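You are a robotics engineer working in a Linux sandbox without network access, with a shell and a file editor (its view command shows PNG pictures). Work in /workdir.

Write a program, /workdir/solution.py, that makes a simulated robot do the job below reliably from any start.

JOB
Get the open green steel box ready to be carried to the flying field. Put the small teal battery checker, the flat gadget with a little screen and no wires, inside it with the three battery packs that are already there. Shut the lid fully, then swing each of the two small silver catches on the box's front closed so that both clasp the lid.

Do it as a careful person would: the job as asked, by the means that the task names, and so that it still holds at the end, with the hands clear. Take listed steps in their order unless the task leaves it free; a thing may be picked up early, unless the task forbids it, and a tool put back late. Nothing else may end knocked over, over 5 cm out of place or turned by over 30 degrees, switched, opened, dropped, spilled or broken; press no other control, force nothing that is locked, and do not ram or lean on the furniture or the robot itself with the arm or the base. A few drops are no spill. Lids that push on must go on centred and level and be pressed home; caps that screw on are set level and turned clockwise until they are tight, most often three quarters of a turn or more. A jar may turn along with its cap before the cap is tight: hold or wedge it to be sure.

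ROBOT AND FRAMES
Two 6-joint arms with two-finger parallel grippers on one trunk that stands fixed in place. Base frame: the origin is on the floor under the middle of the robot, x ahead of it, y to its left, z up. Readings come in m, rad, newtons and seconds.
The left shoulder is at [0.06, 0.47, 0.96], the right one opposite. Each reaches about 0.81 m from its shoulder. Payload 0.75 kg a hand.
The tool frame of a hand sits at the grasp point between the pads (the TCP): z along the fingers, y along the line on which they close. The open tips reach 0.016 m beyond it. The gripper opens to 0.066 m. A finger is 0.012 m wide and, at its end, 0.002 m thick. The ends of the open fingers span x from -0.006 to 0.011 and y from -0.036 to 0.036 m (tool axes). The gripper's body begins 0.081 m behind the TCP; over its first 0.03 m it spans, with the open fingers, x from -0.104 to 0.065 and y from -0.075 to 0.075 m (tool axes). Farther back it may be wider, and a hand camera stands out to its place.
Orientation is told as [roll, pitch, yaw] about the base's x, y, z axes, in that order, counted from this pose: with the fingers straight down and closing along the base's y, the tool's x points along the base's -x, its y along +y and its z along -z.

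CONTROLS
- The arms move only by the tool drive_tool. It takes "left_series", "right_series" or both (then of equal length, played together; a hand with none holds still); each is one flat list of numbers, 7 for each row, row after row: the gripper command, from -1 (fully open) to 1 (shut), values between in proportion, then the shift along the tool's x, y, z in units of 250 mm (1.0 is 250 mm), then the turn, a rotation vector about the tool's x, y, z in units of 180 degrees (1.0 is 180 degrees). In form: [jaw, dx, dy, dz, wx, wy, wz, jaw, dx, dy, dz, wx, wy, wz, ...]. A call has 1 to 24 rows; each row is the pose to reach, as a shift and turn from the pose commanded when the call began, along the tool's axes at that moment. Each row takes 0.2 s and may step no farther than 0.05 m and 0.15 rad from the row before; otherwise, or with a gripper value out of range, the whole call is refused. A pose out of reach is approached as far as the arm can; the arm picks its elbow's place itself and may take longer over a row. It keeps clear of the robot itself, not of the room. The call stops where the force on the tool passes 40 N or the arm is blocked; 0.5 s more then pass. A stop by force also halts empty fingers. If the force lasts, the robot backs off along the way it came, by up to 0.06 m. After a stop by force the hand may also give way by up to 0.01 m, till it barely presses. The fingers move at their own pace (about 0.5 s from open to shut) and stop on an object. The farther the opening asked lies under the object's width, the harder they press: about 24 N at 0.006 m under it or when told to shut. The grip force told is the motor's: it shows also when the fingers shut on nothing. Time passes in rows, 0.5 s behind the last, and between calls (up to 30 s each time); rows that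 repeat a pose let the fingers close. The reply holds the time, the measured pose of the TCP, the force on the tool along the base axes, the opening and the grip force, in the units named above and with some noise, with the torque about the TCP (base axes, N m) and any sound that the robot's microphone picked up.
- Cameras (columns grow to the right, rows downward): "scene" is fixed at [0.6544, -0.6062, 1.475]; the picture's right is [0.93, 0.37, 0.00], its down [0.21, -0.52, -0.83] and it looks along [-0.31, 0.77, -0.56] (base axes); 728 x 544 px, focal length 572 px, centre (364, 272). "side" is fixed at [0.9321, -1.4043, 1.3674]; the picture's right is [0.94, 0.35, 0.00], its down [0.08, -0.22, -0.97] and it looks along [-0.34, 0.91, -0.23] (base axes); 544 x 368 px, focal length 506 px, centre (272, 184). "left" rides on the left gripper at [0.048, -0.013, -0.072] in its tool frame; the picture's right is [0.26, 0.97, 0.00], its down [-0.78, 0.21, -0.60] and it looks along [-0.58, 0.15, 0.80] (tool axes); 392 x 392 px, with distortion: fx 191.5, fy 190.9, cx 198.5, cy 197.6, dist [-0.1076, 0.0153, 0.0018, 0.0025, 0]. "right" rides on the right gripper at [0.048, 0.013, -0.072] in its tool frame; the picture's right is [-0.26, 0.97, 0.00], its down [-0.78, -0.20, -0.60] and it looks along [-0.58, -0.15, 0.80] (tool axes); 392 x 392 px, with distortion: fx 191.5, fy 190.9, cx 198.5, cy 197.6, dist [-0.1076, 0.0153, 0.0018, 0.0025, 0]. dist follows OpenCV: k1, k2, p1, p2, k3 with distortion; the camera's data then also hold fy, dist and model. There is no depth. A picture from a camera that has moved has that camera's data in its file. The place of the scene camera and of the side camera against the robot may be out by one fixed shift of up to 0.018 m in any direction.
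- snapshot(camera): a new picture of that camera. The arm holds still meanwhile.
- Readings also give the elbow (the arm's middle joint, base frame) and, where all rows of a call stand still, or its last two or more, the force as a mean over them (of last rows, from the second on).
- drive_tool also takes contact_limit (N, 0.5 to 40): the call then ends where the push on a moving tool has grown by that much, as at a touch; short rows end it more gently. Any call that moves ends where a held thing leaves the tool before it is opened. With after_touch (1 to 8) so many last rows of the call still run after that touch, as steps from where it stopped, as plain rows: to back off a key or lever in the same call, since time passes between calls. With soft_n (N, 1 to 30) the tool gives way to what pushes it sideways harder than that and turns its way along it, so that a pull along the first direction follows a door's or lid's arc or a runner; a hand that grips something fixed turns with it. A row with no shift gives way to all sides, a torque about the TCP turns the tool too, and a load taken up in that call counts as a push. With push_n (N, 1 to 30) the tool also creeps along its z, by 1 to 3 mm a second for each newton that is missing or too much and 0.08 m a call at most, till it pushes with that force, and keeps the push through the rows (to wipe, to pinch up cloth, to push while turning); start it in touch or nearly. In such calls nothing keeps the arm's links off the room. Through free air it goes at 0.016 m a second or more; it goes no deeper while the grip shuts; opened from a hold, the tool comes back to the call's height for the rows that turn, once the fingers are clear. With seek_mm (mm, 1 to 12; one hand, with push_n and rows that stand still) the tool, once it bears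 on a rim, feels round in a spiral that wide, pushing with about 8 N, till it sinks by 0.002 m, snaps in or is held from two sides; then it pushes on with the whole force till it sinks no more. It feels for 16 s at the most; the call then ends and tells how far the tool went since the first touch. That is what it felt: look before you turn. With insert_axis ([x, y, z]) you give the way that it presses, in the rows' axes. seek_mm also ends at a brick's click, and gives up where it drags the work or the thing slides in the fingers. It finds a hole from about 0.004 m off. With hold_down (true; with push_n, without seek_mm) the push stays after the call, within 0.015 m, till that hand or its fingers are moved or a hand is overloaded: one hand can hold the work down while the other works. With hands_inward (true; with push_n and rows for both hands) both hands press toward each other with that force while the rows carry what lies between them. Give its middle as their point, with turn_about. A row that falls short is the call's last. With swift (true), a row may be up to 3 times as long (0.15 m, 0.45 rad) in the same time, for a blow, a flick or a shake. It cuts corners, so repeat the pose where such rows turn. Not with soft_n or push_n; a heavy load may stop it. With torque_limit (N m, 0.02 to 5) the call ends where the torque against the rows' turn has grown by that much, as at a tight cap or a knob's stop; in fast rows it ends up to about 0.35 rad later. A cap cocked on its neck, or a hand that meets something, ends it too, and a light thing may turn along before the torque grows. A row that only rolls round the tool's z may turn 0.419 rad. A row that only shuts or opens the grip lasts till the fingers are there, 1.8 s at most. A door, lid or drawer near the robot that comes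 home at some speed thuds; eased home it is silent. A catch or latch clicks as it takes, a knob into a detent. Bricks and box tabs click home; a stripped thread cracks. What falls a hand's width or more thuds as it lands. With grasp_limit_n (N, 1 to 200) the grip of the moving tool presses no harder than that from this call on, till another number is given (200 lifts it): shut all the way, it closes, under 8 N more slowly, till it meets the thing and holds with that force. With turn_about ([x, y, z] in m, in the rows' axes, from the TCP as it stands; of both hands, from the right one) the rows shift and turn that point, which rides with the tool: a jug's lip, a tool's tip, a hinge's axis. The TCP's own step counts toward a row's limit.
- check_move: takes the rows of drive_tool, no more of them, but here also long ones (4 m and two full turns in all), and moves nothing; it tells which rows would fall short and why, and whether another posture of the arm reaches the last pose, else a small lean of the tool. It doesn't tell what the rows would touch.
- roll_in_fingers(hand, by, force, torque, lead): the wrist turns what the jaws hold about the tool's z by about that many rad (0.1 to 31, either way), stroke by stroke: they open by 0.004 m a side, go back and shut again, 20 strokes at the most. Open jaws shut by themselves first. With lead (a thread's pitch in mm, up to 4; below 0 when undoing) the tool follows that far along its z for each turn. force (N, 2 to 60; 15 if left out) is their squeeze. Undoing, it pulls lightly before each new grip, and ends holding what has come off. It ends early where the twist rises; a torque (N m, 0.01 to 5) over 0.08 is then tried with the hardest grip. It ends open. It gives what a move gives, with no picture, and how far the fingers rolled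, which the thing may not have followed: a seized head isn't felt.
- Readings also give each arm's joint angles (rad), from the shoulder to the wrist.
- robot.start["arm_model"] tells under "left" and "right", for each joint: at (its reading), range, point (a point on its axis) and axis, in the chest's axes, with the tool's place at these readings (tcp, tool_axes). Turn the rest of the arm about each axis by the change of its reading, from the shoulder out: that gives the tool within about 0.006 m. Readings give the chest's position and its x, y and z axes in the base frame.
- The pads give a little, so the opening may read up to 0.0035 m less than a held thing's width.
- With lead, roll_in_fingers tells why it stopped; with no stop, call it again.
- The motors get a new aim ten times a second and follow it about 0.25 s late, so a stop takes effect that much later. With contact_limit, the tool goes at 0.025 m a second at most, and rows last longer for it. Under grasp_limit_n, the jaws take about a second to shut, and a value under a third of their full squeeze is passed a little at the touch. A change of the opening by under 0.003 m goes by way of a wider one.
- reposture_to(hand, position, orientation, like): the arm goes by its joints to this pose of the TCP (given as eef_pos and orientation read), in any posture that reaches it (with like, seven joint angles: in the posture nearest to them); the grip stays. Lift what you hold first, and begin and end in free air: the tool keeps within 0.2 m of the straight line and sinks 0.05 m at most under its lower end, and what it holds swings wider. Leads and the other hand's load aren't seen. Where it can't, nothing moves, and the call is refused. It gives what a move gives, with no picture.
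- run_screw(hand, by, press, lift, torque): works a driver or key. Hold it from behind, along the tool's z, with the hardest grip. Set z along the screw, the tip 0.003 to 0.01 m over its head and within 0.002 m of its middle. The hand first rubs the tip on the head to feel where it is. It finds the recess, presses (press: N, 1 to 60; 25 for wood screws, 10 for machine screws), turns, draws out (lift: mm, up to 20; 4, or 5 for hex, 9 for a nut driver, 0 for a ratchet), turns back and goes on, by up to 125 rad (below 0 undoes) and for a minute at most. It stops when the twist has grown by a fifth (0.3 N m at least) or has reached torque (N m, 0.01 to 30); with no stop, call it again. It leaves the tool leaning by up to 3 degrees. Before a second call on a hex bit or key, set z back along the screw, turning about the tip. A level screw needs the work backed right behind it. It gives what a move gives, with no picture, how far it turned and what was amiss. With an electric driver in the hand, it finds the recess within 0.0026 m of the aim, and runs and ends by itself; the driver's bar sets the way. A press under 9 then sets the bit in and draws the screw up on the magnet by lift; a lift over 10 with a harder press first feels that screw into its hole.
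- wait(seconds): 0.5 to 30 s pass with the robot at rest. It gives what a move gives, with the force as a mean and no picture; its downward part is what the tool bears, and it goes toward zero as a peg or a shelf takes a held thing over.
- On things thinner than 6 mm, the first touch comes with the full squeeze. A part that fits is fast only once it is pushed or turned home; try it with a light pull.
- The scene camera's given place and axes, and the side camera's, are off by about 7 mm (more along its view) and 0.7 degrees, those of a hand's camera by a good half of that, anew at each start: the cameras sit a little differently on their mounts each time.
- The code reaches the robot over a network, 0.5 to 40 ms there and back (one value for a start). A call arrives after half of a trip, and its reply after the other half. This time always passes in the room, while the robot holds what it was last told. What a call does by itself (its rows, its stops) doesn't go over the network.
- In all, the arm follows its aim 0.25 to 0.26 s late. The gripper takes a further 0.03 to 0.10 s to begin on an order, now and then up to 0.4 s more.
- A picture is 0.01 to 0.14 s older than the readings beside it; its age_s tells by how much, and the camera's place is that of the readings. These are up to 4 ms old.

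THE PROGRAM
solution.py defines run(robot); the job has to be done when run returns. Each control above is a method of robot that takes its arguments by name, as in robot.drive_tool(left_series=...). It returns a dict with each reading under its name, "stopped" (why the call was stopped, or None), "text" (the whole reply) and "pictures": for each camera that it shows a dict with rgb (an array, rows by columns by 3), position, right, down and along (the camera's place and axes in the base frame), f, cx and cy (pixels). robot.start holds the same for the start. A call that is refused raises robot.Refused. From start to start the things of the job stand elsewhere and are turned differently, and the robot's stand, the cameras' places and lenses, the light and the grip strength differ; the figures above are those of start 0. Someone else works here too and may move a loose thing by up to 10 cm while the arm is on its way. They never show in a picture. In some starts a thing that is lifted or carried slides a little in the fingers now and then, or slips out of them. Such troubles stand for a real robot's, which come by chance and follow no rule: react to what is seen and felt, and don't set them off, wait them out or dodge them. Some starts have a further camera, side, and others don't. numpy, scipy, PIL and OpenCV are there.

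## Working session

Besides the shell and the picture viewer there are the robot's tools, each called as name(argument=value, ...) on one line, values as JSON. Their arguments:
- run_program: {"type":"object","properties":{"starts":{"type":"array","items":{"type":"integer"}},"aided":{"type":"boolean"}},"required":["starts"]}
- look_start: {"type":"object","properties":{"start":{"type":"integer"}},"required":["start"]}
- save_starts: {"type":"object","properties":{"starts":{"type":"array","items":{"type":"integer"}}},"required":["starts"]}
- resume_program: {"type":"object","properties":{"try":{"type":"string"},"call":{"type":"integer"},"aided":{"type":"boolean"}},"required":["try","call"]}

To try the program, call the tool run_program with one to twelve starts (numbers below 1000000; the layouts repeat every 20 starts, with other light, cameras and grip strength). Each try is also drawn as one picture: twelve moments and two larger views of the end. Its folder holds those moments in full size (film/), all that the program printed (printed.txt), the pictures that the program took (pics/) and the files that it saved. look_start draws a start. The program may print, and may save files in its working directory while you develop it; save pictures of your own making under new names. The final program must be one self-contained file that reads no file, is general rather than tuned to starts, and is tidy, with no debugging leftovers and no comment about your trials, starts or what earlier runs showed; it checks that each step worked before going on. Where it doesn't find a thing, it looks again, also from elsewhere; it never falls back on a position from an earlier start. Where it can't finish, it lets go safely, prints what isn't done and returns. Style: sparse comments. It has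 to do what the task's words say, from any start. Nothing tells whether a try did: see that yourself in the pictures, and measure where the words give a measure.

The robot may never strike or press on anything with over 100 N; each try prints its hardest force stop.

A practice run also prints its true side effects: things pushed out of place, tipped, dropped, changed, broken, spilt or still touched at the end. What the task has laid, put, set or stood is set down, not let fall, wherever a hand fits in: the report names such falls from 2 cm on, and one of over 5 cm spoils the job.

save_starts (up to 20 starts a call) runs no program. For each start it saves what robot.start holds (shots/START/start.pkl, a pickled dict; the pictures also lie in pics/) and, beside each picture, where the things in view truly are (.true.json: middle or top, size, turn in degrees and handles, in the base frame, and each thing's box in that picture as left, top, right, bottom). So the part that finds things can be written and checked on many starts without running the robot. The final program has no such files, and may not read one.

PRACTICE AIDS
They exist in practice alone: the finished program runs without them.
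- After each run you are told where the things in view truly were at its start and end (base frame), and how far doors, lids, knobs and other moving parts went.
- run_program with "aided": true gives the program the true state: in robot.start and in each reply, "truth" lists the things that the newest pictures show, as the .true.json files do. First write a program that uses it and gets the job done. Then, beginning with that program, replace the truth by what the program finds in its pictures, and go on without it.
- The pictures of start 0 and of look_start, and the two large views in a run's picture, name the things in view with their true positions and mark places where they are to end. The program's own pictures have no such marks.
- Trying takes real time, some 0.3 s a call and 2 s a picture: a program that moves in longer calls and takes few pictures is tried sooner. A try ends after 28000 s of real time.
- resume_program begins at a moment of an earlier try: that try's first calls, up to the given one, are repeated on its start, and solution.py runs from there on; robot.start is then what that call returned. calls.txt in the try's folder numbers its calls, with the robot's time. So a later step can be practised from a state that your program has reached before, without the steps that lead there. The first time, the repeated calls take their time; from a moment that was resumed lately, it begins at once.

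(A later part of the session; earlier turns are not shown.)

run_program(starts=[120,121,122,123,124,125,126,127,128,129])

```text
start 120: the program ran to its end; ended at 234 s after 90 calls; force stops 0; side effects: none; picture: runs/044_start120/film.png
truly, at the start (base frame, m): battery checker middle [0.631, -0.071, 0.761], turned 0.0 degrees; battery safety box middle [0.461, 0.102, 0.805], turned -52.0 degrees; safety box lid middle [0.553, 0.175, 0.952], turned to 105.0 degrees (shut 0.0, open 105.0); left box catch middle [0.325, 0.113, 0.823], turned to 60.0 degrees (shut 0.0, open 60.0); right box catch middle [0.441, -0.033, 0.823], turned to 60.0 degrees (shut 0.0, open 60.0); battery pack middle [0.402, 0.148, 0.77], turned -50.0 degrees; battery pack middle [0.431, 0.179, 0.765], turned -52.0 degrees; battery pack middle [0.459, 0.209, 0.765], turned -53.0 degrees; red battery wire middle [0.469, 0.122, 0.761]; red battery wire middle [0.447, 0.086, 0.761]; black battery wire middle [0.455, 0.092, 0.761]; black battery wire middle [0.477, 0.129, 0.761]; red battery wire middle [0.493, 0.156, 0.761]; black battery wire middle [0.501, 0.162, 0.761]
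truly, at the end (base frame, m): battery checker middle [0.525, 0.023, 0.764], turned 38.0 degrees; battery safety box middle [0.46, 0.103, 0.805], turned -52.0 degrees; safety box lid middle [0.458, 0.101, 0.862], turned to -0.0 degrees (shut 0.0, open 105.0); left box catch middle [0.323, 0.116, 0.827], turned to 0.0 degrees (shut 0.0, open 60.0); right box catch middle [0.44, -0.033, 0.827], turned to 0.0 degrees (shut 0.0, open 60.0); yellow propeller middle [0.344, 0.57, 0.784], turned -45.0 degrees; rear right motor middle [0.356, 0.565, 0.772], turned to -0.0 degrees (shut 0.0, open 360.0); front battery strap middle [0.435, 0.621, 0.796], turned to 0.0 degrees (shut -20.0, open 20.0); pink propeller middle [0.472, 0.516, 0.784], turned -45.0 degrees; front right motor middle [0.484, 0.527, 0.772], turned to -0.0 degrees (shut 0.0, open 360.0); rear battery strap middle [0.409, 0.65, 0.786], turned to 0.0 degrees (shut -20.0, open 20.0); racing drone middle [0.424, 0.638, 0.782], turned 73.0 degrees; neon aerial holder middle [0.549, 0.433, 0.782], turned 70.0 degrees
truly, parts that move: safety box lid turns from 0 (shut) to 105 (open) degrees: 105 at the start, -0 to 105 on the way, -0 at the end; left box catch turns from 0 (shut) to 60 (open) degrees: 60 at the start, -0 to 60 on the way, 0 at the end; right box catch turns from 0 (shut) to 60 (open) degrees: 60 at the start, -0 to 60 on the way, 0 at the end; rear right motor turns from 0 (shut) to 360 (open) degrees: -0 at the start, -0 to -0 on the way, -0 at the end; front battery strap turns from -20 (shut) to 20 (open) degrees: 0 at the start, 0 to 0 on the way, 0 at the end; front right motor turns from 0 (shut) to 360 (open) degrees: -0 at the start, -0 to -0 on the way, -0 at the end; rear battery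 strap turns from -20 (shut) to 20 (open) degrees: 0 at the start, 0 to 0 on the way, 0 at the end; pitch stick turns from -25 (shut) to 25 (open) degrees: 0 at the start, 0 to 0 on the way, 0 at the end
The checker is in the box; lid and catches are shut.

start 121: the program ran to its end; ended at 178 s after 77 calls; force stops 0; side effects: none; picture: runs/044_start121/film.png
truly, at the start (base frame, m): battery checker middle [0.429, -0.525, 0.761], turned -176.0 degrees; battery safety box middle [0.338, -0.291, 0.805], turned -83.0 degrees; safety box lid middle [0.455, -0.276, 0.952], turned to 105.0 degrees (shut 0.0, open 105.0); left box catch middle [0.228, -0.211, 0.823], turned to 60.0 degrees (shut 0.0, open 60.0); right box catch middle [0.251, -0.396, 0.823], turned to 60.0 degrees (shut 0.0, open 60.0); orange pack's plug middle [0.329, -0.34, 0.757], turned -172.0 degrees; purple pack's plug middle [0.366, -0.321, 0.757], turned -173.0 degrees; black battery wire middle [0.328, -0.296, 0.761]; red battery wire middle [0.318, -0.297, 0.761]; green pack's plug middle [0.403, -0.305, 0.757], turned -174.0 degrees; pitch stick gimbal middle [0.589, -0.434, 0.786], turned to -0.0 degrees (shut -22.0, open 22.0); battery pack middle [0.56, -0.515, 0.764], turned -4.0 degrees; red battery wire middle [0.355, -0.277, 0.761]; black battery wire middle [0.365, -0.276, 0.761]; battery pack middle [0.558, -0.572, 0.766], turned 3.0 degrees
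truly, at the end (base frame, m): battery checker middle [0.361, -0.398, 0.764], turned 9.0 degrees; battery safety box middle [0.345, -0.291, 0.805], turned -81.0 degrees; safety box lid middle [0.342, -0.292, 0.862], turned to -0.0 degrees (shut 0.0, open 105.0); left box catch middle [0.233, -0.213, 0.827], turned to 0.0 degrees (shut 0.0, open 60.0); right box catch middle [0.261, -0.4, 0.827], turned to 0.0 degrees (shut 0.0, open 60.0); pitch stick middle [0.589, -0.434, 0.804], turned to 0.0 degrees (shut -25.0, open 25.0); pitch stick gimbal middle [0.589, -0.434, 0.786], turned to -0.0 degrees (shut -22.0, open 22.0); red battery wire middle [0.4, -0.26, 0.761]; battery pack middle [0.56, -0.515, 0.764], turned -4.0 degrees; black battery wire middle [0.41, -0.259, 0.761]
truly, parts that move: safety box lid turns from 0 (shut) to 105 (open) degrees: 105 at the start, -0 to 105 on the way, -0 at the end; left box catch turns from 0 (shut) to 60 (open) degrees: 60 at the start, -0 to 60 on the way, 0 at the end; right box catch turns from 0 (shut) to 60 (open) degrees: 60 at the start, -0 to 60 on the way, 0 at the end; pitch stick gimbal turns from -22 (shut) to 22 (open) degrees: -0 at the start, -0 to -0 on the way, -0 at the end; pitch stick turns from -25 (shut) to 25 (open) degrees: 0 at the start, 0 to 0 on the way, 0 at the end; radio power switch turns from -18 (shut) to 18 (open) degrees: -18 at the start, -18 to -18 on the way, -18 at the end; throttle stick gimbal turns from -22 (shut) to 22 (open) degrees: -0 at the start, -0 to -0 on the way, -0 at the end
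Trouble: the checker is not where it was.
Trouble: the checker has left the fingers.
The checker is in the box; lid and catches are shut.

start 122: the program ran to its end; ended at 239 s after 94 calls; force stops 0; side effects: none; picture: runs/044_start122/film.png
truly, at the start (base frame, m): battery checker middle [0.663, -0.228, 0.761], turned -66.0 degrees; battery safety box middle [0.471, 0.154, 0.805], turned -36.0 degrees; safety box lid middle [0.54, 0.25, 0.952], turned to 105.0 degrees (shut 0.0, open 105.0); left box catch middle [0.337, 0.128, 0.823], turned to 60.0 degrees (shut 0.0, open 60.0); right box catch middle [0.489, 0.019, 0.823], turned to 60.0 degrees (shut 0.0, open 60.0); battery pack middle [0.402, 0.183, 0.77], turned -35.0 degrees; battery pack middle [0.421, 0.22, 0.765], turned -36.0 degrees; battery pack middle [0.44, 0.256, 0.765], turned -37.0 degrees
truly, at the end (base frame, m): battery checker middle [0.556, 0.094, 0.764], turned 56.0 degrees; battery safety box middle [0.47, 0.155, 0.805], turned -36.0 degrees; safety box lid middle [0.468, 0.152, 0.862], turned to -0.0 degrees (shut 0.0, open 105.0); left box catch middle [0.335, 0.13, 0.827], turned to 0.0 degrees (shut 0.0, open 60.0); right box catch middle [0.488, 0.019, 0.827], turned to -0.0 degrees (shut 0.0, open 60.0); yellow propeller middle [0.415, 0.57, 0.784], turned -45.0 degrees; rear right motor middle [0.427, 0.565, 0.772], turned to -0.0 degrees (shut 0.0, open 360.0); front battery strap middle [0.505, 0.621, 0.796], turned to 0.0 degrees (shut -20.0, open 20.0); pink propeller middle [0.543, 0.516, 0.784], turned -45.0 degrees; rear battery strap middle [0.48, 0.65, 0.786], turned to 0.0 degrees (shut -20.0, open 20.0); front right motor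 middle [0.554, 0.527, 0.772], turned to -0.0 degrees (shut 0.0, open 360.0); carton lid middle [0.296, 0.793, 0.844], turned to -0.0 degrees (shut 0.0, open 150.0); battery pack middle [0.439, 0.257, 0.765], turned -37.0 degrees
truly, parts that move: safety box lid turns from 0 (shut) to 105 (open) degrees: 105 at the start, -0 to 105 on the way, -0 at the end; left box catch turns from 0 (shut) to 60 (open) degrees: 60 at the start, -0 to 60 on the way, 0 at the end; right box catch turns from 0 (shut) to 60 (open) degrees: 60 at the start, -0 to 60 on the way, -0 at the end; rear right motor turns from 0 (shut) to 360 (open) degrees: -0 at the start, -0 to -0 on the way, -0 at the end; front battery strap turns from -20 (shut) to 20 (open) degrees: 0 at the start, 0 to 0 on the way, 0 at the end; rear battery strap turns from -20 (shut) to 20 (open) degrees: 0 at the start, 0 to 0 on the way, 0 at the end; front right motor turns from 0 (shut) to 360 (open) degrees: -0 at the start, -0 to -0 on the way, -0 at the end; carton lid turns from 0 (shut) to 150 (open) degrees: -0 at the start, -0 to -0 on the way, -0 at the end
The checker is in the box; lid and catches are shut.

start 123: the program ran to its end; ended at 240 s after 91 calls; force stops 0; side effects: none; picture: runs/044_start123/film.png
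truly, at the start (base frame, m): battery checker middle [0.669, -0.15, 0.761], turned -71.0 degrees; battery safety box middle [0.411, 0.141, 0.805], turned -40.0 degrees; safety box lid middle [0.487, 0.231, 0.952], turned to 105.0 degrees (shut 0.0, open 105.0); left box catch middle [0.275, 0.125, 0.823], turned to 60.0 degrees (shut 0.0, open 60.0); right box catch middle [0.417, 0.005, 0.823], turned to 60.0 degrees (shut 0.0, open 60.0); battery pack middle [0.344, 0.175, 0.77], turned -39.0 degrees; battery pack middle [0.366, 0.21, 0.765], turned -40.0 degrees; battery pack middle [0.388, 0.245, 0.765], turned -41.0 degrees; red battery wire middle [0.414, 0.162, 0.761]; black battery wire middle [0.421, 0.17, 0.761]; red battery wire middle [0.432, 0.2, 0.761]; black battery wire middle [0.439, 0.208, 0.761]; black battery wire middle [0.407, 0.13, 0.761]; red battery wire middle [0.4, 0.122, 0.761]; purple pack's plug middle [0.452, 0.138, 0.757], turned -130.0 degrees; green pack's plug middle [0.468, 0.175, 0.757], turned -131.0 degrees
truly, at the end (base frame, m): battery checker middle [0.492, 0.076, 0.764], turned 50.0 degrees; battery safety box middle [0.41, 0.141, 0.805], turned -41.0 degrees; safety box lid middle [0.408, 0.139, 0.862], turned to -0.0 degrees (shut 0.0, open 105.0); left box catch middle [0.274, 0.127, 0.827], turned to 0.0 degrees (shut 0.0, open 60.0); right box catch middle [0.417, 0.004, 0.827], turned to 0.0 degrees (shut 0.0, open 60.0); yellow propeller middle [0.38, 0.535, 0.784], turned -45.0 degrees; rear right motor middle [0.391, 0.53, 0.772], turned to -0.0 degrees (shut 0.0, open 360.0); front battery strap middle [0.47, 0.585, 0.796], turned to 0.0 degrees (shut -20.0, open 20.0); rear battery strap middle [0.444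, 0.615, 0.786], turned to 0.0 degrees (shut -20.0, open 20.0); pink propeller middle [0.508, 0.48, 0.784], turned -45.0 degrees; front right motor middle [0.519, 0.492, 0.772], turned to -0.0 degrees (shut 0.0, open 360.0); carton lid middle [0.261, 0.758, 0.844], turned to -0.0 degrees (shut 0.0, open 150.0); racing drone middle [0.459, 0.602, 0.782], turned 73.0 degrees; purple propeller middle [0.453, 0.694, 0.784], turned -45.0 degrees
truly, parts that move: safety box lid turns from 0 (shut) to 105 (open) degrees: 105 at the start, -0 to 105 on the way, -0 at the end; left box catch turns from 0 (shut) to 60 (open) degrees: 60 at the start, -0 to 60 on the way, 0 at the end; right box catch turns from 0 (shut) to 60 (open) degrees: 60 at the start, -0 to 60 on the way, 0 at the end; rear right motor turns from 0 (shut) to 360 (open) degrees: -0 at the start, -0 to -0 on the way, -0 at the end; front battery strap turns from -20 (shut) to 20 (open) degrees: 0 at the start, 0 to 0 on the way, 0 at the end; rear battery strap turns from -20 (shut) to 20 (open) degrees: 0 at the start, 0 to 0 on the way, 0 at the end; front right motor turns from 0 (shut) to 360 (open) degrees: -0 at the start, -0 to -0 on the way, -0 at the end; carton lid turns from 0 (shut) to 150 (open) degrees: -0 at the start, -0 to -0 on the way, -0 at the end
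The checker is in the box; lid and catches are shut.

start 124: the program ran to its end; ended at 230 s after 89 calls; force stops 0; side effects: none; picture: runs/044_start124/film.png
truly, at the start (base frame, m): battery checker middle [0.678, -0.236, 0.761], turned -144.0 degrees; battery safety box middle [0.427, 0.11, 0.805], turned -39.0 degrees; safety box lid middle [0.501, 0.202, 0.952], turned to 105.0 degrees (shut 0.0, open 105.0); left box catch middle [0.292, 0.092, 0.823], turned to 60.0 degrees (shut 0.0, open 60.0); right box catch middle [0.437, -0.025, 0.823], turned to 60.0 degrees (shut 0.0, open 60.0); battery pack middle [0.36, 0.143, 0.77], turned -38.0 degrees; battery pack middle [0.381, 0.179, 0.765], turned -39.0 degrees; red battery wire middle [0.417, 0.092, 0.761]; battery pack middle [0.402, 0.215, 0.765], turned -40.0 degrees; black battery wire middle [0.423, 0.1, 0.761]; red battery wire middle [0.43, 0.132, 0.761]; black battery wire middle [0.437, 0.14, 0.761]; red battery wire middle [0.447, 0.17, 0.761]; black battery wire middle [0.453, 0.178, 0.761]; orange pack's plug middle [0.455, 0.069, 0.757], turned -128.0 degrees; purple pack's plug middle [0.468, 0.108, 0.757], turned -129.0 degrees
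truly, at the end (base frame, m): battery checker middle [0.508, 0.048, 0.764], turned 52.0 degrees; battery safety box middle [0.426, 0.111, 0.805], turned -39.0 degrees; safety box lid middle [0.424, 0.109, 0.862], turned to -0.0 degrees (shut 0.0, open 105.0); left box catch middle [0.29, 0.095, 0.827], turned to 0.0 degrees (shut 0.0, open 60.0); right box catch middle [0.436, -0.025, 0.827], turned to 0.0 degrees (shut 0.0, open 60.0); yellow propeller middle [0.415, 0.57, 0.784], turned -45.0 degrees; rear right motor middle [0.426, 0.565, 0.772], turned to -0.0 degrees (shut 0.0, open 360.0); front battery strap middle [0.505, 0.621, 0.796], turned to 0.0 degrees (shut -20.0, open 20.0); pink propeller middle [0.543, 0.516, 0.784], turned -45.0 degrees; rear battery strap middle [0.479, 0.65, 0.786], turned to 0.0 degrees (shut -20.0, open 20.0); front right motor middle [0.554, 0.527, 0.772], turned to -0.0 degrees (shut 0.0, open 360.0); carton lid middle [0.296, 0.793, 0.844], turned to -0.0 degrees (shut 0.0, open 150.0); racing drone middle [0.494, 0.638, 0.782], turned 73.0 degrees
truly, parts that move: safety box lid turns from 0 (shut) to 105 (open) degrees: 105 at the start, -0 to 105 on the way, -0 at the end; left box catch turns from 0 (shut) to 60 (open) degrees: 60 at the start, -0 to 60 on the way, 0 at the end; right box catch turns from 0 (shut) to 60 (open) degrees: 60 at the start, -0 to 60 on the way, 0 at the end; rear right motor turns from 0 (shut) to 360 (open) degrees: -0 at the start, -0 to -0 on the way, -0 at the end; front battery strap turns from -20 (shut) to 20 (open) degrees: 0 at the start, 0 to 0 on the way, 0 at the end; rear battery strap turns from -20 (shut) to 20 (open) degrees: 0 at the start, 0 to 0 on the way, 0 at the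 end; front right motor turns from 0 (shut) to 360 (open) degrees: -0 at the start, -0 to -0 on the way, -0 at the end; carton lid turns from 0 (shut) to 150 (open) degrees: -0 at the start, -0 to -0 on the way, -0 at the end
The checker is in the box; lid and catches are shut.

start 125: the program ran to its end; ended at 220 s after 87 calls; force stops 0; side effects: none; picture: runs/044_start125/film.png
truly, at the start (base frame, m): battery checker middle [0.632, -0.257, 0.761], turned 85.0 degrees; battery safety box middle [0.402, 0.144, 0.805], turned -37.0 degrees; safety box lid middle [0.473, 0.238, 0.952], turned to 105.0 degrees (shut 0.0, open 105.0); left box catch middle [0.268, 0.119, 0.823], turned to 60.0 degrees (shut 0.0, open 60.0); right box catch middle [0.418, 0.008, 0.823], turned to 60.0 degrees (shut 0.0, open 60.0); battery pack middle [0.334, 0.173, 0.77], turned -36.0 degrees; battery pack middle [0.353, 0.21, 0.765], turned -37.0 degrees; red battery wire middle [0.393, 0.125, 0.761]; black battery wire middle [0.399, 0.133, 0.761]; battery pack middle [0.373, 0.246, 0.765], turned -38.0 degrees; red battery wire middle [0.405, 0.165, 0.761]; black battery wire middle [0.411, 0.174, 0.761]; red battery wire middle [0.419, 0.204, 0.761]; black battery wire middle [0.426, 0.212, 0.761]; orange pack's plug middle [0.432, 0.103, 0.757], turned -126.0 degrees; purple pack's plug middle [0.443, 0.143, 0.757], turned -127.0 degrees
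truly, at the end (base frame, m): battery checker middle [0.488, 0.081, 0.764], turned -128.0 degrees; battery safety box middle [0.402, 0.143, 0.805], turned -37.0 degrees; safety box lid middle [0.401, 0.141, 0.862], turned to -0.0 degrees (shut 0.0, open 105.0); left box catch middle [0.267, 0.12, 0.827], turned to 0.0 degrees (shut 0.0, open 60.0); right box catch middle [0.419, 0.007, 0.827], turned to -0.0 degrees (shut 0.0, open 60.0); yellow propeller middle [0.38, 0.535, 0.784], turned -45.0 degrees; rear right motor middle [0.391, 0.53, 0.772], turned to -0.0 degrees (shut 0.0, open 360.0); front battery strap middle [0.47, 0.585, 0.796], turned to 0.0 degrees (shut -20.0, open 20.0); rear battery strap middle [0.444, 0.615, 0.786], turned to 0.0 degrees (shut -20.0, open 20.0); pink propeller middle [0.508, 0.48, 0.784], turned -45.0 degrees; front right motor middle [0.519, 0.492, 0.772], turned to -0.0 degrees (shut 0.0, open 360.0); carton lid middle [0.261, 0.758, 0.844], turned to -0.0 degrees (shut 0.0, open 150.0); racing drone middle [0.459, 0.602, 0.782], turned 73.0 degrees; purple propeller middle [0.453, 0.694, 0.784], turned -45.0 degrees; battery pack middle [0.373, 0.246, 0.765], turned -38.0 degrees
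truly, parts that move: safety box lid turns from 0 (shut) to 105 (open) degrees: 105 at the start, -0 to 105 on the way, -0 at the end; left box catch turns from 0 (shut) to 60 (open) degrees: 60 at the start, -0 to 60 on the way, 0 at the end; right box catch turns from 0 (shut) to 60 (open) degrees: 60 at the start, -0 to 60 on the way, -0 at the end; rear right motor turns from 0 (shut) to 360 (open) degrees: -0 at the start, -0 to -0 on the way, -0 at the end; front battery strap turns from -20 (shut) to 20 (open) degrees: 0 at the start, 0 to 0 on the way, 0 at the end; rear battery strap turns from -20 (shut) to 20 (open) degrees: 0 at the start, 0 to 0 on the way, 0 at the end; front right motor turns from 0 (shut) to 360 (open) degrees: -0 at the start, -0 to -0 on the way, -0 at the end; carton lid turns from 0 (shut) to 150 (open) degrees: -0 at the start, -0 to -0 on the way, -0 at the end
The checker is in the box; lid and catches are shut.

start 126: the program ran to its end; ended at 243 s after 93 calls; force stops 0; side effects: none; picture: runs/044_start126/film.png
truly, at the start (base frame, m): battery checker middle [0.656, -0.16, 0.761], turned -42.0 degrees; battery safety box middle [0.502, 0.042, 0.805], turned -45.0 degrees; safety box lid middle [0.585, 0.126, 0.952], turned to 105.0 degrees (shut 0.0, open 105.0); left box catch middle [0.366, 0.038, 0.823], turned to 60.0 degrees (shut 0.0, open 60.0); right box catch middle [0.498, -0.094, 0.823], turned to 60.0 degrees (shut 0.0, open 60.0); battery pack middle [0.438, 0.082, 0.77], turned -44.0 degrees; battery pack middle [0.463, 0.115, 0.765], turned -45.0 degrees; battery pack middle [0.488, 0.148, 0.765], turned -46.0 degrees
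truly, at the end (base frame, m): battery checker middle [0.578, -0.033, 0.764], turned 43.0 degrees; battery safety box middle [0.501, 0.043, 0.805], turned -45.0 degrees; safety box lid middle [0.499, 0.041, 0.862], turned to -0.0 degrees (shut 0.0, open 105.0); left box catch middle [0.364, 0.04, 0.827], turned to 0.0 degrees (shut 0.0, open 60.0); right box catch middle [0.497, -0.094, 0.827], turned to -0.0 degrees (shut 0.0, open 60.0); yellow propeller middle [0.415, 0.5, 0.784], turned -45.0 degrees; drone's battery socket middle [0.389, 0.584, 0.791], turned 106.0 degrees; rear right motor middle [0.427, 0.494, 0.772], turned to -0.0 degrees (shut 0.0, open 360.0); carton lid middle [0.296, 0.722, 0.844], turned to -0.0 degrees (shut 0.0, open 150.0); front battery strap middle [0.505, 0.55, 0.796], turned to 0.0 degrees (shut -20.0, open 20.0); rear battery strap middle [0.48, 0.579, 0.786], turned to 0.0 degrees (shut -20.0, open 20.0); pink propeller middle [0.543, 0.445, 0.784], turned -45.0 degrees; racing drone middle [0.494, 0.567, 0.782], turned 73.0 degrees; purple propeller middle [0.488, 0.659, 0.784], turned -45.0 degrees; front right motor middle [0.554, 0.456, 0.772], turned to -0.0 degrees (shut 0.0, open 360.0); rear left motor middle [0.476, 0.666, 0.772], turned to -0.0 degrees (shut 0.0, open 360.0)
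truly, parts that move: safety box lid turns from 0 (shut) to 105 (open) degrees: 105 at the start, -0 to 105 on the way, -0 at the end; left box catch turns from 0 (shut) to 60 (open) degrees: 60 at the start, -0 to 60 on the way, 0 at the end; right box catch turns from 0 (shut) to 60 (open) degrees: 60 at the start, -0 to 60 on the way, -0 at the end; rear right motor turns from 0 (shut) to 360 (open) degrees: -0 at the start, -0 to -0 on the way, -0 at the end; carton lid turns from 0 (shut) to 150 (open) degrees: -0 at the start, -0 to -0 on the way, -0 at the end; front battery strap turns from -20 (shut) to 20 (open) degrees: 0 at the start, 0 to 0 on the way, 0 at the end; rear battery strap turns from -20 (shut) to 20 (open) degrees: 0 at the start, 0 to 0 on the way, 0 at the end; rear left motor turns from 0 (shut) to 360 (open) degrees: -0 at the start, -0 to -0 on the way, -0 at the end
The checker is in the box; lid and catches are shut.

start 127: the program ran to its end; ended at 238 s after 97 calls; force stops 0; side effects: none; picture: runs/044_start127/film.png
truly, at the start (base frame, m): battery checker middle [0.723, -0.213, 0.761], turned 176.0 degrees; battery safety box middle [0.502, 0.113, 0.805], turned -45.0 degrees; safety box lid middle [0.585, 0.197, 0.952], turned to 105.0 degrees (shut 0.0, open 105.0); left box catch middle [0.366, 0.109, 0.823], turned to 60.0 degrees (shut 0.0, open 60.0); right box catch middle [0.498, -0.023, 0.823], turned to 60.0 degrees (shut 0.0, open 60.0); battery pack middle [0.438, 0.153, 0.77], turned -44.0 degrees; battery pack middle [0.463, 0.186, 0.765], turned -45.0 degrees; battery pack middle [0.488, 0.219, 0.765], turned -46.0 degrees
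truly, at the end (base frame, m): battery checker middle [0.579, 0.041, 0.764], turned -135.0 degrees; battery safety box middle [0.501, 0.114, 0.805], turned -45.0 degrees; safety box lid middle [0.5, 0.112, 0.862], turned to -0.0 degrees (shut 0.0, open 105.0); left box catch middle [0.364, 0.111, 0.827], turned to 0.0 degrees (shut 0.0, open 60.0); right box catch middle [0.498, -0.024, 0.827], turned to -0.0 degrees (shut 0.0, open 60.0); yellow propeller middle [0.415, 0.57, 0.784], turned -45.0 degrees; rear right motor middle [0.427, 0.565, 0.772], turned to -0.0 degrees (shut 0.0, open 360.0); front battery strap middle [0.505, 0.621, 0.796], turned to 0.0 degrees (shut -20.0, open 20.0); rear battery strap middle [0.48, 0.65, 0.786], turned to 0.0 degrees (shut -20.0, open 20.0); pink propeller middle [0.543, 0.516, 0.784], turned -45.0 degrees; front right motor middle [0.554, 0.527, 0.772], turned to -0.0 degrees (shut 0.0, open 360.0); carton lid middle [0.296, 0.793, 0.844], turned to -0.0 degrees (shut 0.0, open 150.0); racing drone middle [0.494, 0.638, 0.782], turned 73.0 degrees
truly, parts that move: safety box lid turns from 0 (shut) to 105 (open) degrees: 105 at the start, -0 to 105 on the way, -0 at the end; left box catch turns from 0 (shut) to 60 (open) degrees: 60 at the start, -0 to 60 on the way, 0 at the end; right box catch turns from 0 (shut) to 60 (open) degrees: 60 at the start, -0 to 60 on the way, -0 at the end; rear right motor turns from 0 (shut) to 360 (open) degrees: -0 at the start, -0 to -0 on the way, -0 at the end; front battery strap turns from -20 (shut) to 20 (open) degrees: 0 at the start, 0 to 0 on the way, 0 at the end; rear battery strap turns from -20 (shut) to 20 (open) degrees: 0 at the start, 0 to 0 on the way, 0 at the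 end; carton lid turns from 0 (shut) to 150 (open) degrees: -0 at the start, -0 to -0 on the way, -0 at the end; throttle stick turns from -25 (shut) to 25 (open) degrees: -25 at the start, -25 to -25 on the way, -25 at the end
The checker is in the box; lid and catches are shut.

start 128: the program ran to its end; ended at 193 s after 78 calls; force stops 0; side effects: none; picture: runs/044_start128/film.png
truly, at the start (base frame, m): battery checker middle [0.523, -0.286, 0.761], turned -78.0 degrees; battery safety box middle [0.421, 0.033, 0.805], turned -95.0 degrees; safety box lid middle [0.539, 0.022, 0.952], turned to 105.0 degrees (shut 0.0, open 105.0); left box catch middle [0.33, 0.134, 0.823], turned to 60.0 degrees (shut 0.0, open 60.0); right box catch middle [0.314, -0.051, 0.823], turned to 60.0 degrees (shut 0.0, open 60.0); battery pack middle [0.411, 0.107, 0.77], turned -94.0 degrees; red battery wire middle [0.4, 0.031, 0.761]; black battery wire middle [0.41, 0.03, 0.761]; battery pack middle [0.452, 0.109, 0.765], turned -95.0 degrees; red battery wire middle [0.441, 0.042, 0.761]; orange pack's plug middle [0.402, -0.014, 0.757], turned 176.0 degrees; black battery wire middle [0.451, 0.041, 0.761]; purple pack's plug middle [0.442, -0.002, 0.757], turned 175.0 degrees; battery pack middle [0.493, 0.112, 0.765], turned -96.0 degrees; red battery wire middle [0.481, 0.05, 0.761]
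truly, at the end (base frame, m): battery checker middle [0.408, -0.068, 0.764], turned 174.0 degrees; battery safety box middle [0.421, 0.035, 0.805], turned -96.0 degrees; safety box lid middle [0.418, 0.035, 0.862], turned to -0.0 degrees (shut 0.0, open 105.0); left box catch middle [0.331, 0.138, 0.827], turned to 0.0 degrees (shut 0.0, open 60.0); right box catch middle [0.312, -0.05, 0.827], turned to -0.0 degrees (shut 0.0, open 60.0)
truly, parts that move: safety box lid turns from 0 (shut) to 105 (open) degrees: 105 at the start, -0 to 105 on the way, -0 at the end; left box catch turns from 0 (shut) to 60 (open) degrees: 60 at the start, -0 to 60 on the way, 0 at the end; right box catch turns from 0 (shut) to 60 (open) degrees: 60 at the start, -0 to 60 on the way, -0 at the end; pitch stick turns from -25 (shut) to 25 (open) degrees: 0 at the start, 0 to 0 on the way, 0 at the end; pitch stick gimbal turns from -22 (shut) to 22 (open) degrees: -0 at the start, -0 to -0 on the way, -0 at the end; throttle stick turns from -25 (shut) to 25 (open) degrees: -25 at the start, -25 to -25 on the way, -25 at the end; throttle stick gimbal turns from -22 (shut) to 22 (open) degrees: -0 at the start, -0 to -0 on the way, -0 at the end
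Trouble: the checker has left the fingers.
The checker is in the box; lid and catches are shut.

start 129: the program ran to its end; ended at 235 s after 96 calls; force stops 0; side effects: none; picture: runs/044_start129/film.png
truly, at the start (base frame, m): battery checker middle [0.654, -0.161, 0.761], turned -123.0 degrees; battery safety box middle [0.424, 0.163, 0.805], turned -47.0 degrees; safety box lid middle [0.51, 0.244, 0.952], turned to 105.0 degrees (shut 0.0, open 105.0); left box catch middle [0.287, 0.163, 0.823], turned to 60.0 degrees (shut 0.0, open 60.0); right box catch middle [0.415, 0.027, 0.823], turned to 60.0 degrees (shut 0.0, open 60.0); battery pack middle [0.361, 0.205, 0.77], turned -46.0 degrees; battery pack middle [0.387, 0.237, 0.765], turned -47.0 degrees; battery pack middle [0.413, 0.27, 0.765], turned -48.0 degrees; red battery wire middle [0.411, 0.146, 0.761]; black battery wire middle [0.418, 0.154, 0.761]; red battery wire middle [0.43, 0.184, 0.761]; black battery wire middle [0.437, 0.191, 0.761]; red battery wire middle [0.451, 0.22, 0.761]; black battery wire middle [0.459, 0.227, 0.761]; orange pack's plug middle [0.446, 0.118, 0.757], turned -136.0 degrees; purple pack's plug middle [0.464, 0.156, 0.757], turned -137.0 degrees
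truly, at the end (base frame, m): battery checker middle [0.495, 0.095, 0.764], turned 43.0 degrees; battery safety box middle [0.422, 0.165, 0.805], turned -47.0 degrees; safety box lid middle [0.42, 0.163, 0.862], turned to -0.0 degrees (shut 0.0, open 105.0); left box catch middle [0.285, 0.167, 0.827], turned to 0.0 degrees (shut 0.0, open 60.0); right box catch middle [0.413, 0.028, 0.827], turned to -0.0 degrees (shut 0.0, open 60.0); yellow propeller middle [0.415, 0.57, 0.784], turned -45.0 degrees; rear right motor middle [0.427, 0.565, 0.772], turned to -0.0 degrees (shut 0.0, open 360.0); front battery strap middle [0.505, 0.621, 0.796], turned to 0.0 degrees (shut -20.0, open 20.0); pink propeller middle [0.543, 0.516, 0.784], turned -45.0 degrees; rear battery strap middle [0.48, 0.65, 0.786], turned to 0.0 degrees (shut -20.0, open 20.0); front right motor middle [0.554, 0.527, 0.772], turned to -0.0 degrees (shut 0.0, open 360.0); carton lid middle [0.296, 0.793, 0.844], turned to -0.0 degrees (shut 0.0, open 150.0); racing drone middle [0.494, 0.638, 0.782], turned 73.0 degrees
truly, parts that move: safety box lid turns from 0 (shut) to 105 (open) degrees: 105 at the start, -0 to 105 on the way, -0 at the end; left box catch turns from 0 (shut) to 60 (open) degrees: 60 at the start, -0 to 60 on the way, 0 at the end; right box catch turns from 0 (shut) to 60 (open) degrees: 60 at the start, -0 to 60 on the way, -0 at the end; rear right motor turns from 0 (shut) to 360 (open) degrees: -0 at the start, -0 to -0 on the way, -0 at the end; front battery strap turns from -20 (shut) to 20 (open) degrees: 0 at the start, 0 to 0 on the way, 0 at the end; rear battery strap turns from -20 (shut) to 20 (open) degrees: 0 at the start, 0 to 0 on the way, 0 at the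 end; front right motor turns from 0 (shut) to 360 (open) degrees: -0 at the start, -0 to -0 on the way, -0 at the end; carton lid turns from 0 (shut) to 150 (open) degrees: -0 at the start, -0 to -0 on the way, -0 at the end
Trouble: the checker has left the fingers.
The checker is in the box; lid and catches are shut.
```

```bash
cd /workdir && for s in 121 128 129; do ls runs/044_start$s/pics/*.png | sed 's/.*\///;s/.png//' | tr '\n' ' ' | cut -c1-420; echo; done
```

```text
000_left 000_right 000_scene 000_side 003_right 005_right 009_right 012_right 014_right 017_right 020_right 023_right 025_right 032_right 035_right 037_right 042_right 046_right 056_right 062_right 073_right 077_right 086_right 090_right 099_right 

000_left 000_right 000_scene 000_side 004_right 007_right 009_right 012_right 014_right 017_right 024_right 027_right 029_right 034_right 038_right 049_right 055_right 068_right 074_right 086_right 091_right 102_right 

000_left 000_right 000_scene 000_side 005_right 008_right 010_right 013_right 017_left 020_left 022_left 028_right 030_right 038_right 041_right 043_right 048_right 054_right 057_left 059_left 067_left 069_left 078_left 084_left 095_left 099_left 107_left 111_right 122_right 
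```

View /workdir/runs/044_start121/film.png

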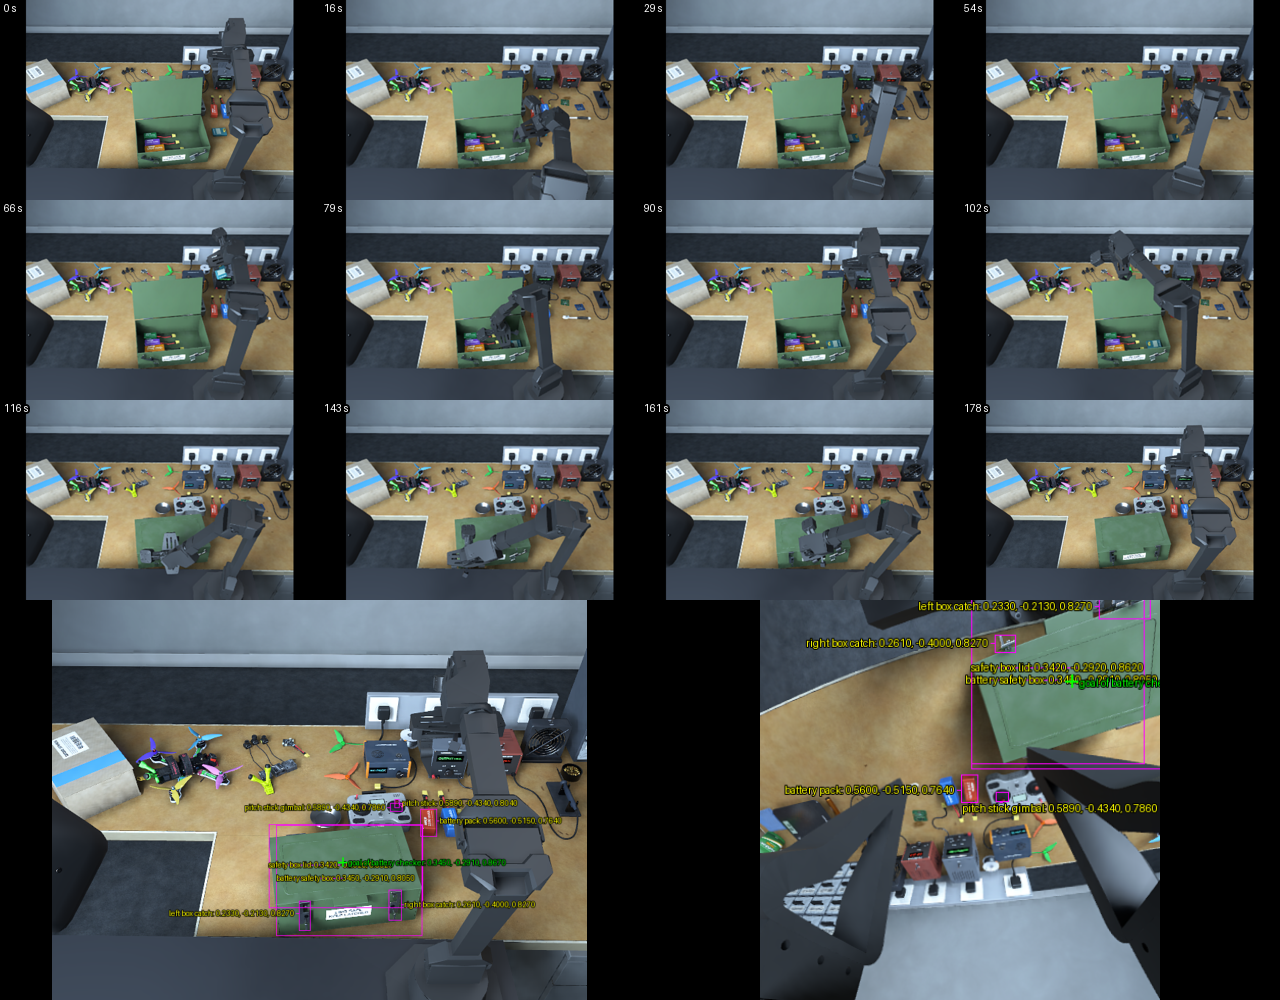

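```bash
cd /workdir && python3 -c "
import cv2,numpy as np,glob
ims=[]
for s,ns in ((121,(25,32,42,46)),(128,(17,24,34,38)),(129,(30,38,48,67))):
    for n in ns:
        f=glob.glob(f'runs/044_start{s}/pics/{n:03d}_*.png')[0];im=cv2.resize(cv2.imread(f),(330,330));cv2.putText(im,f'{s} {n}',(4,16),0,.55,(0,255,255),1);ims.append(im)
cv2.imwrite('v/s.png',np.vstack([np.hstack(ims[i:i+4]) for i in (0,4,8)]))"
```

```text
(no output)
```

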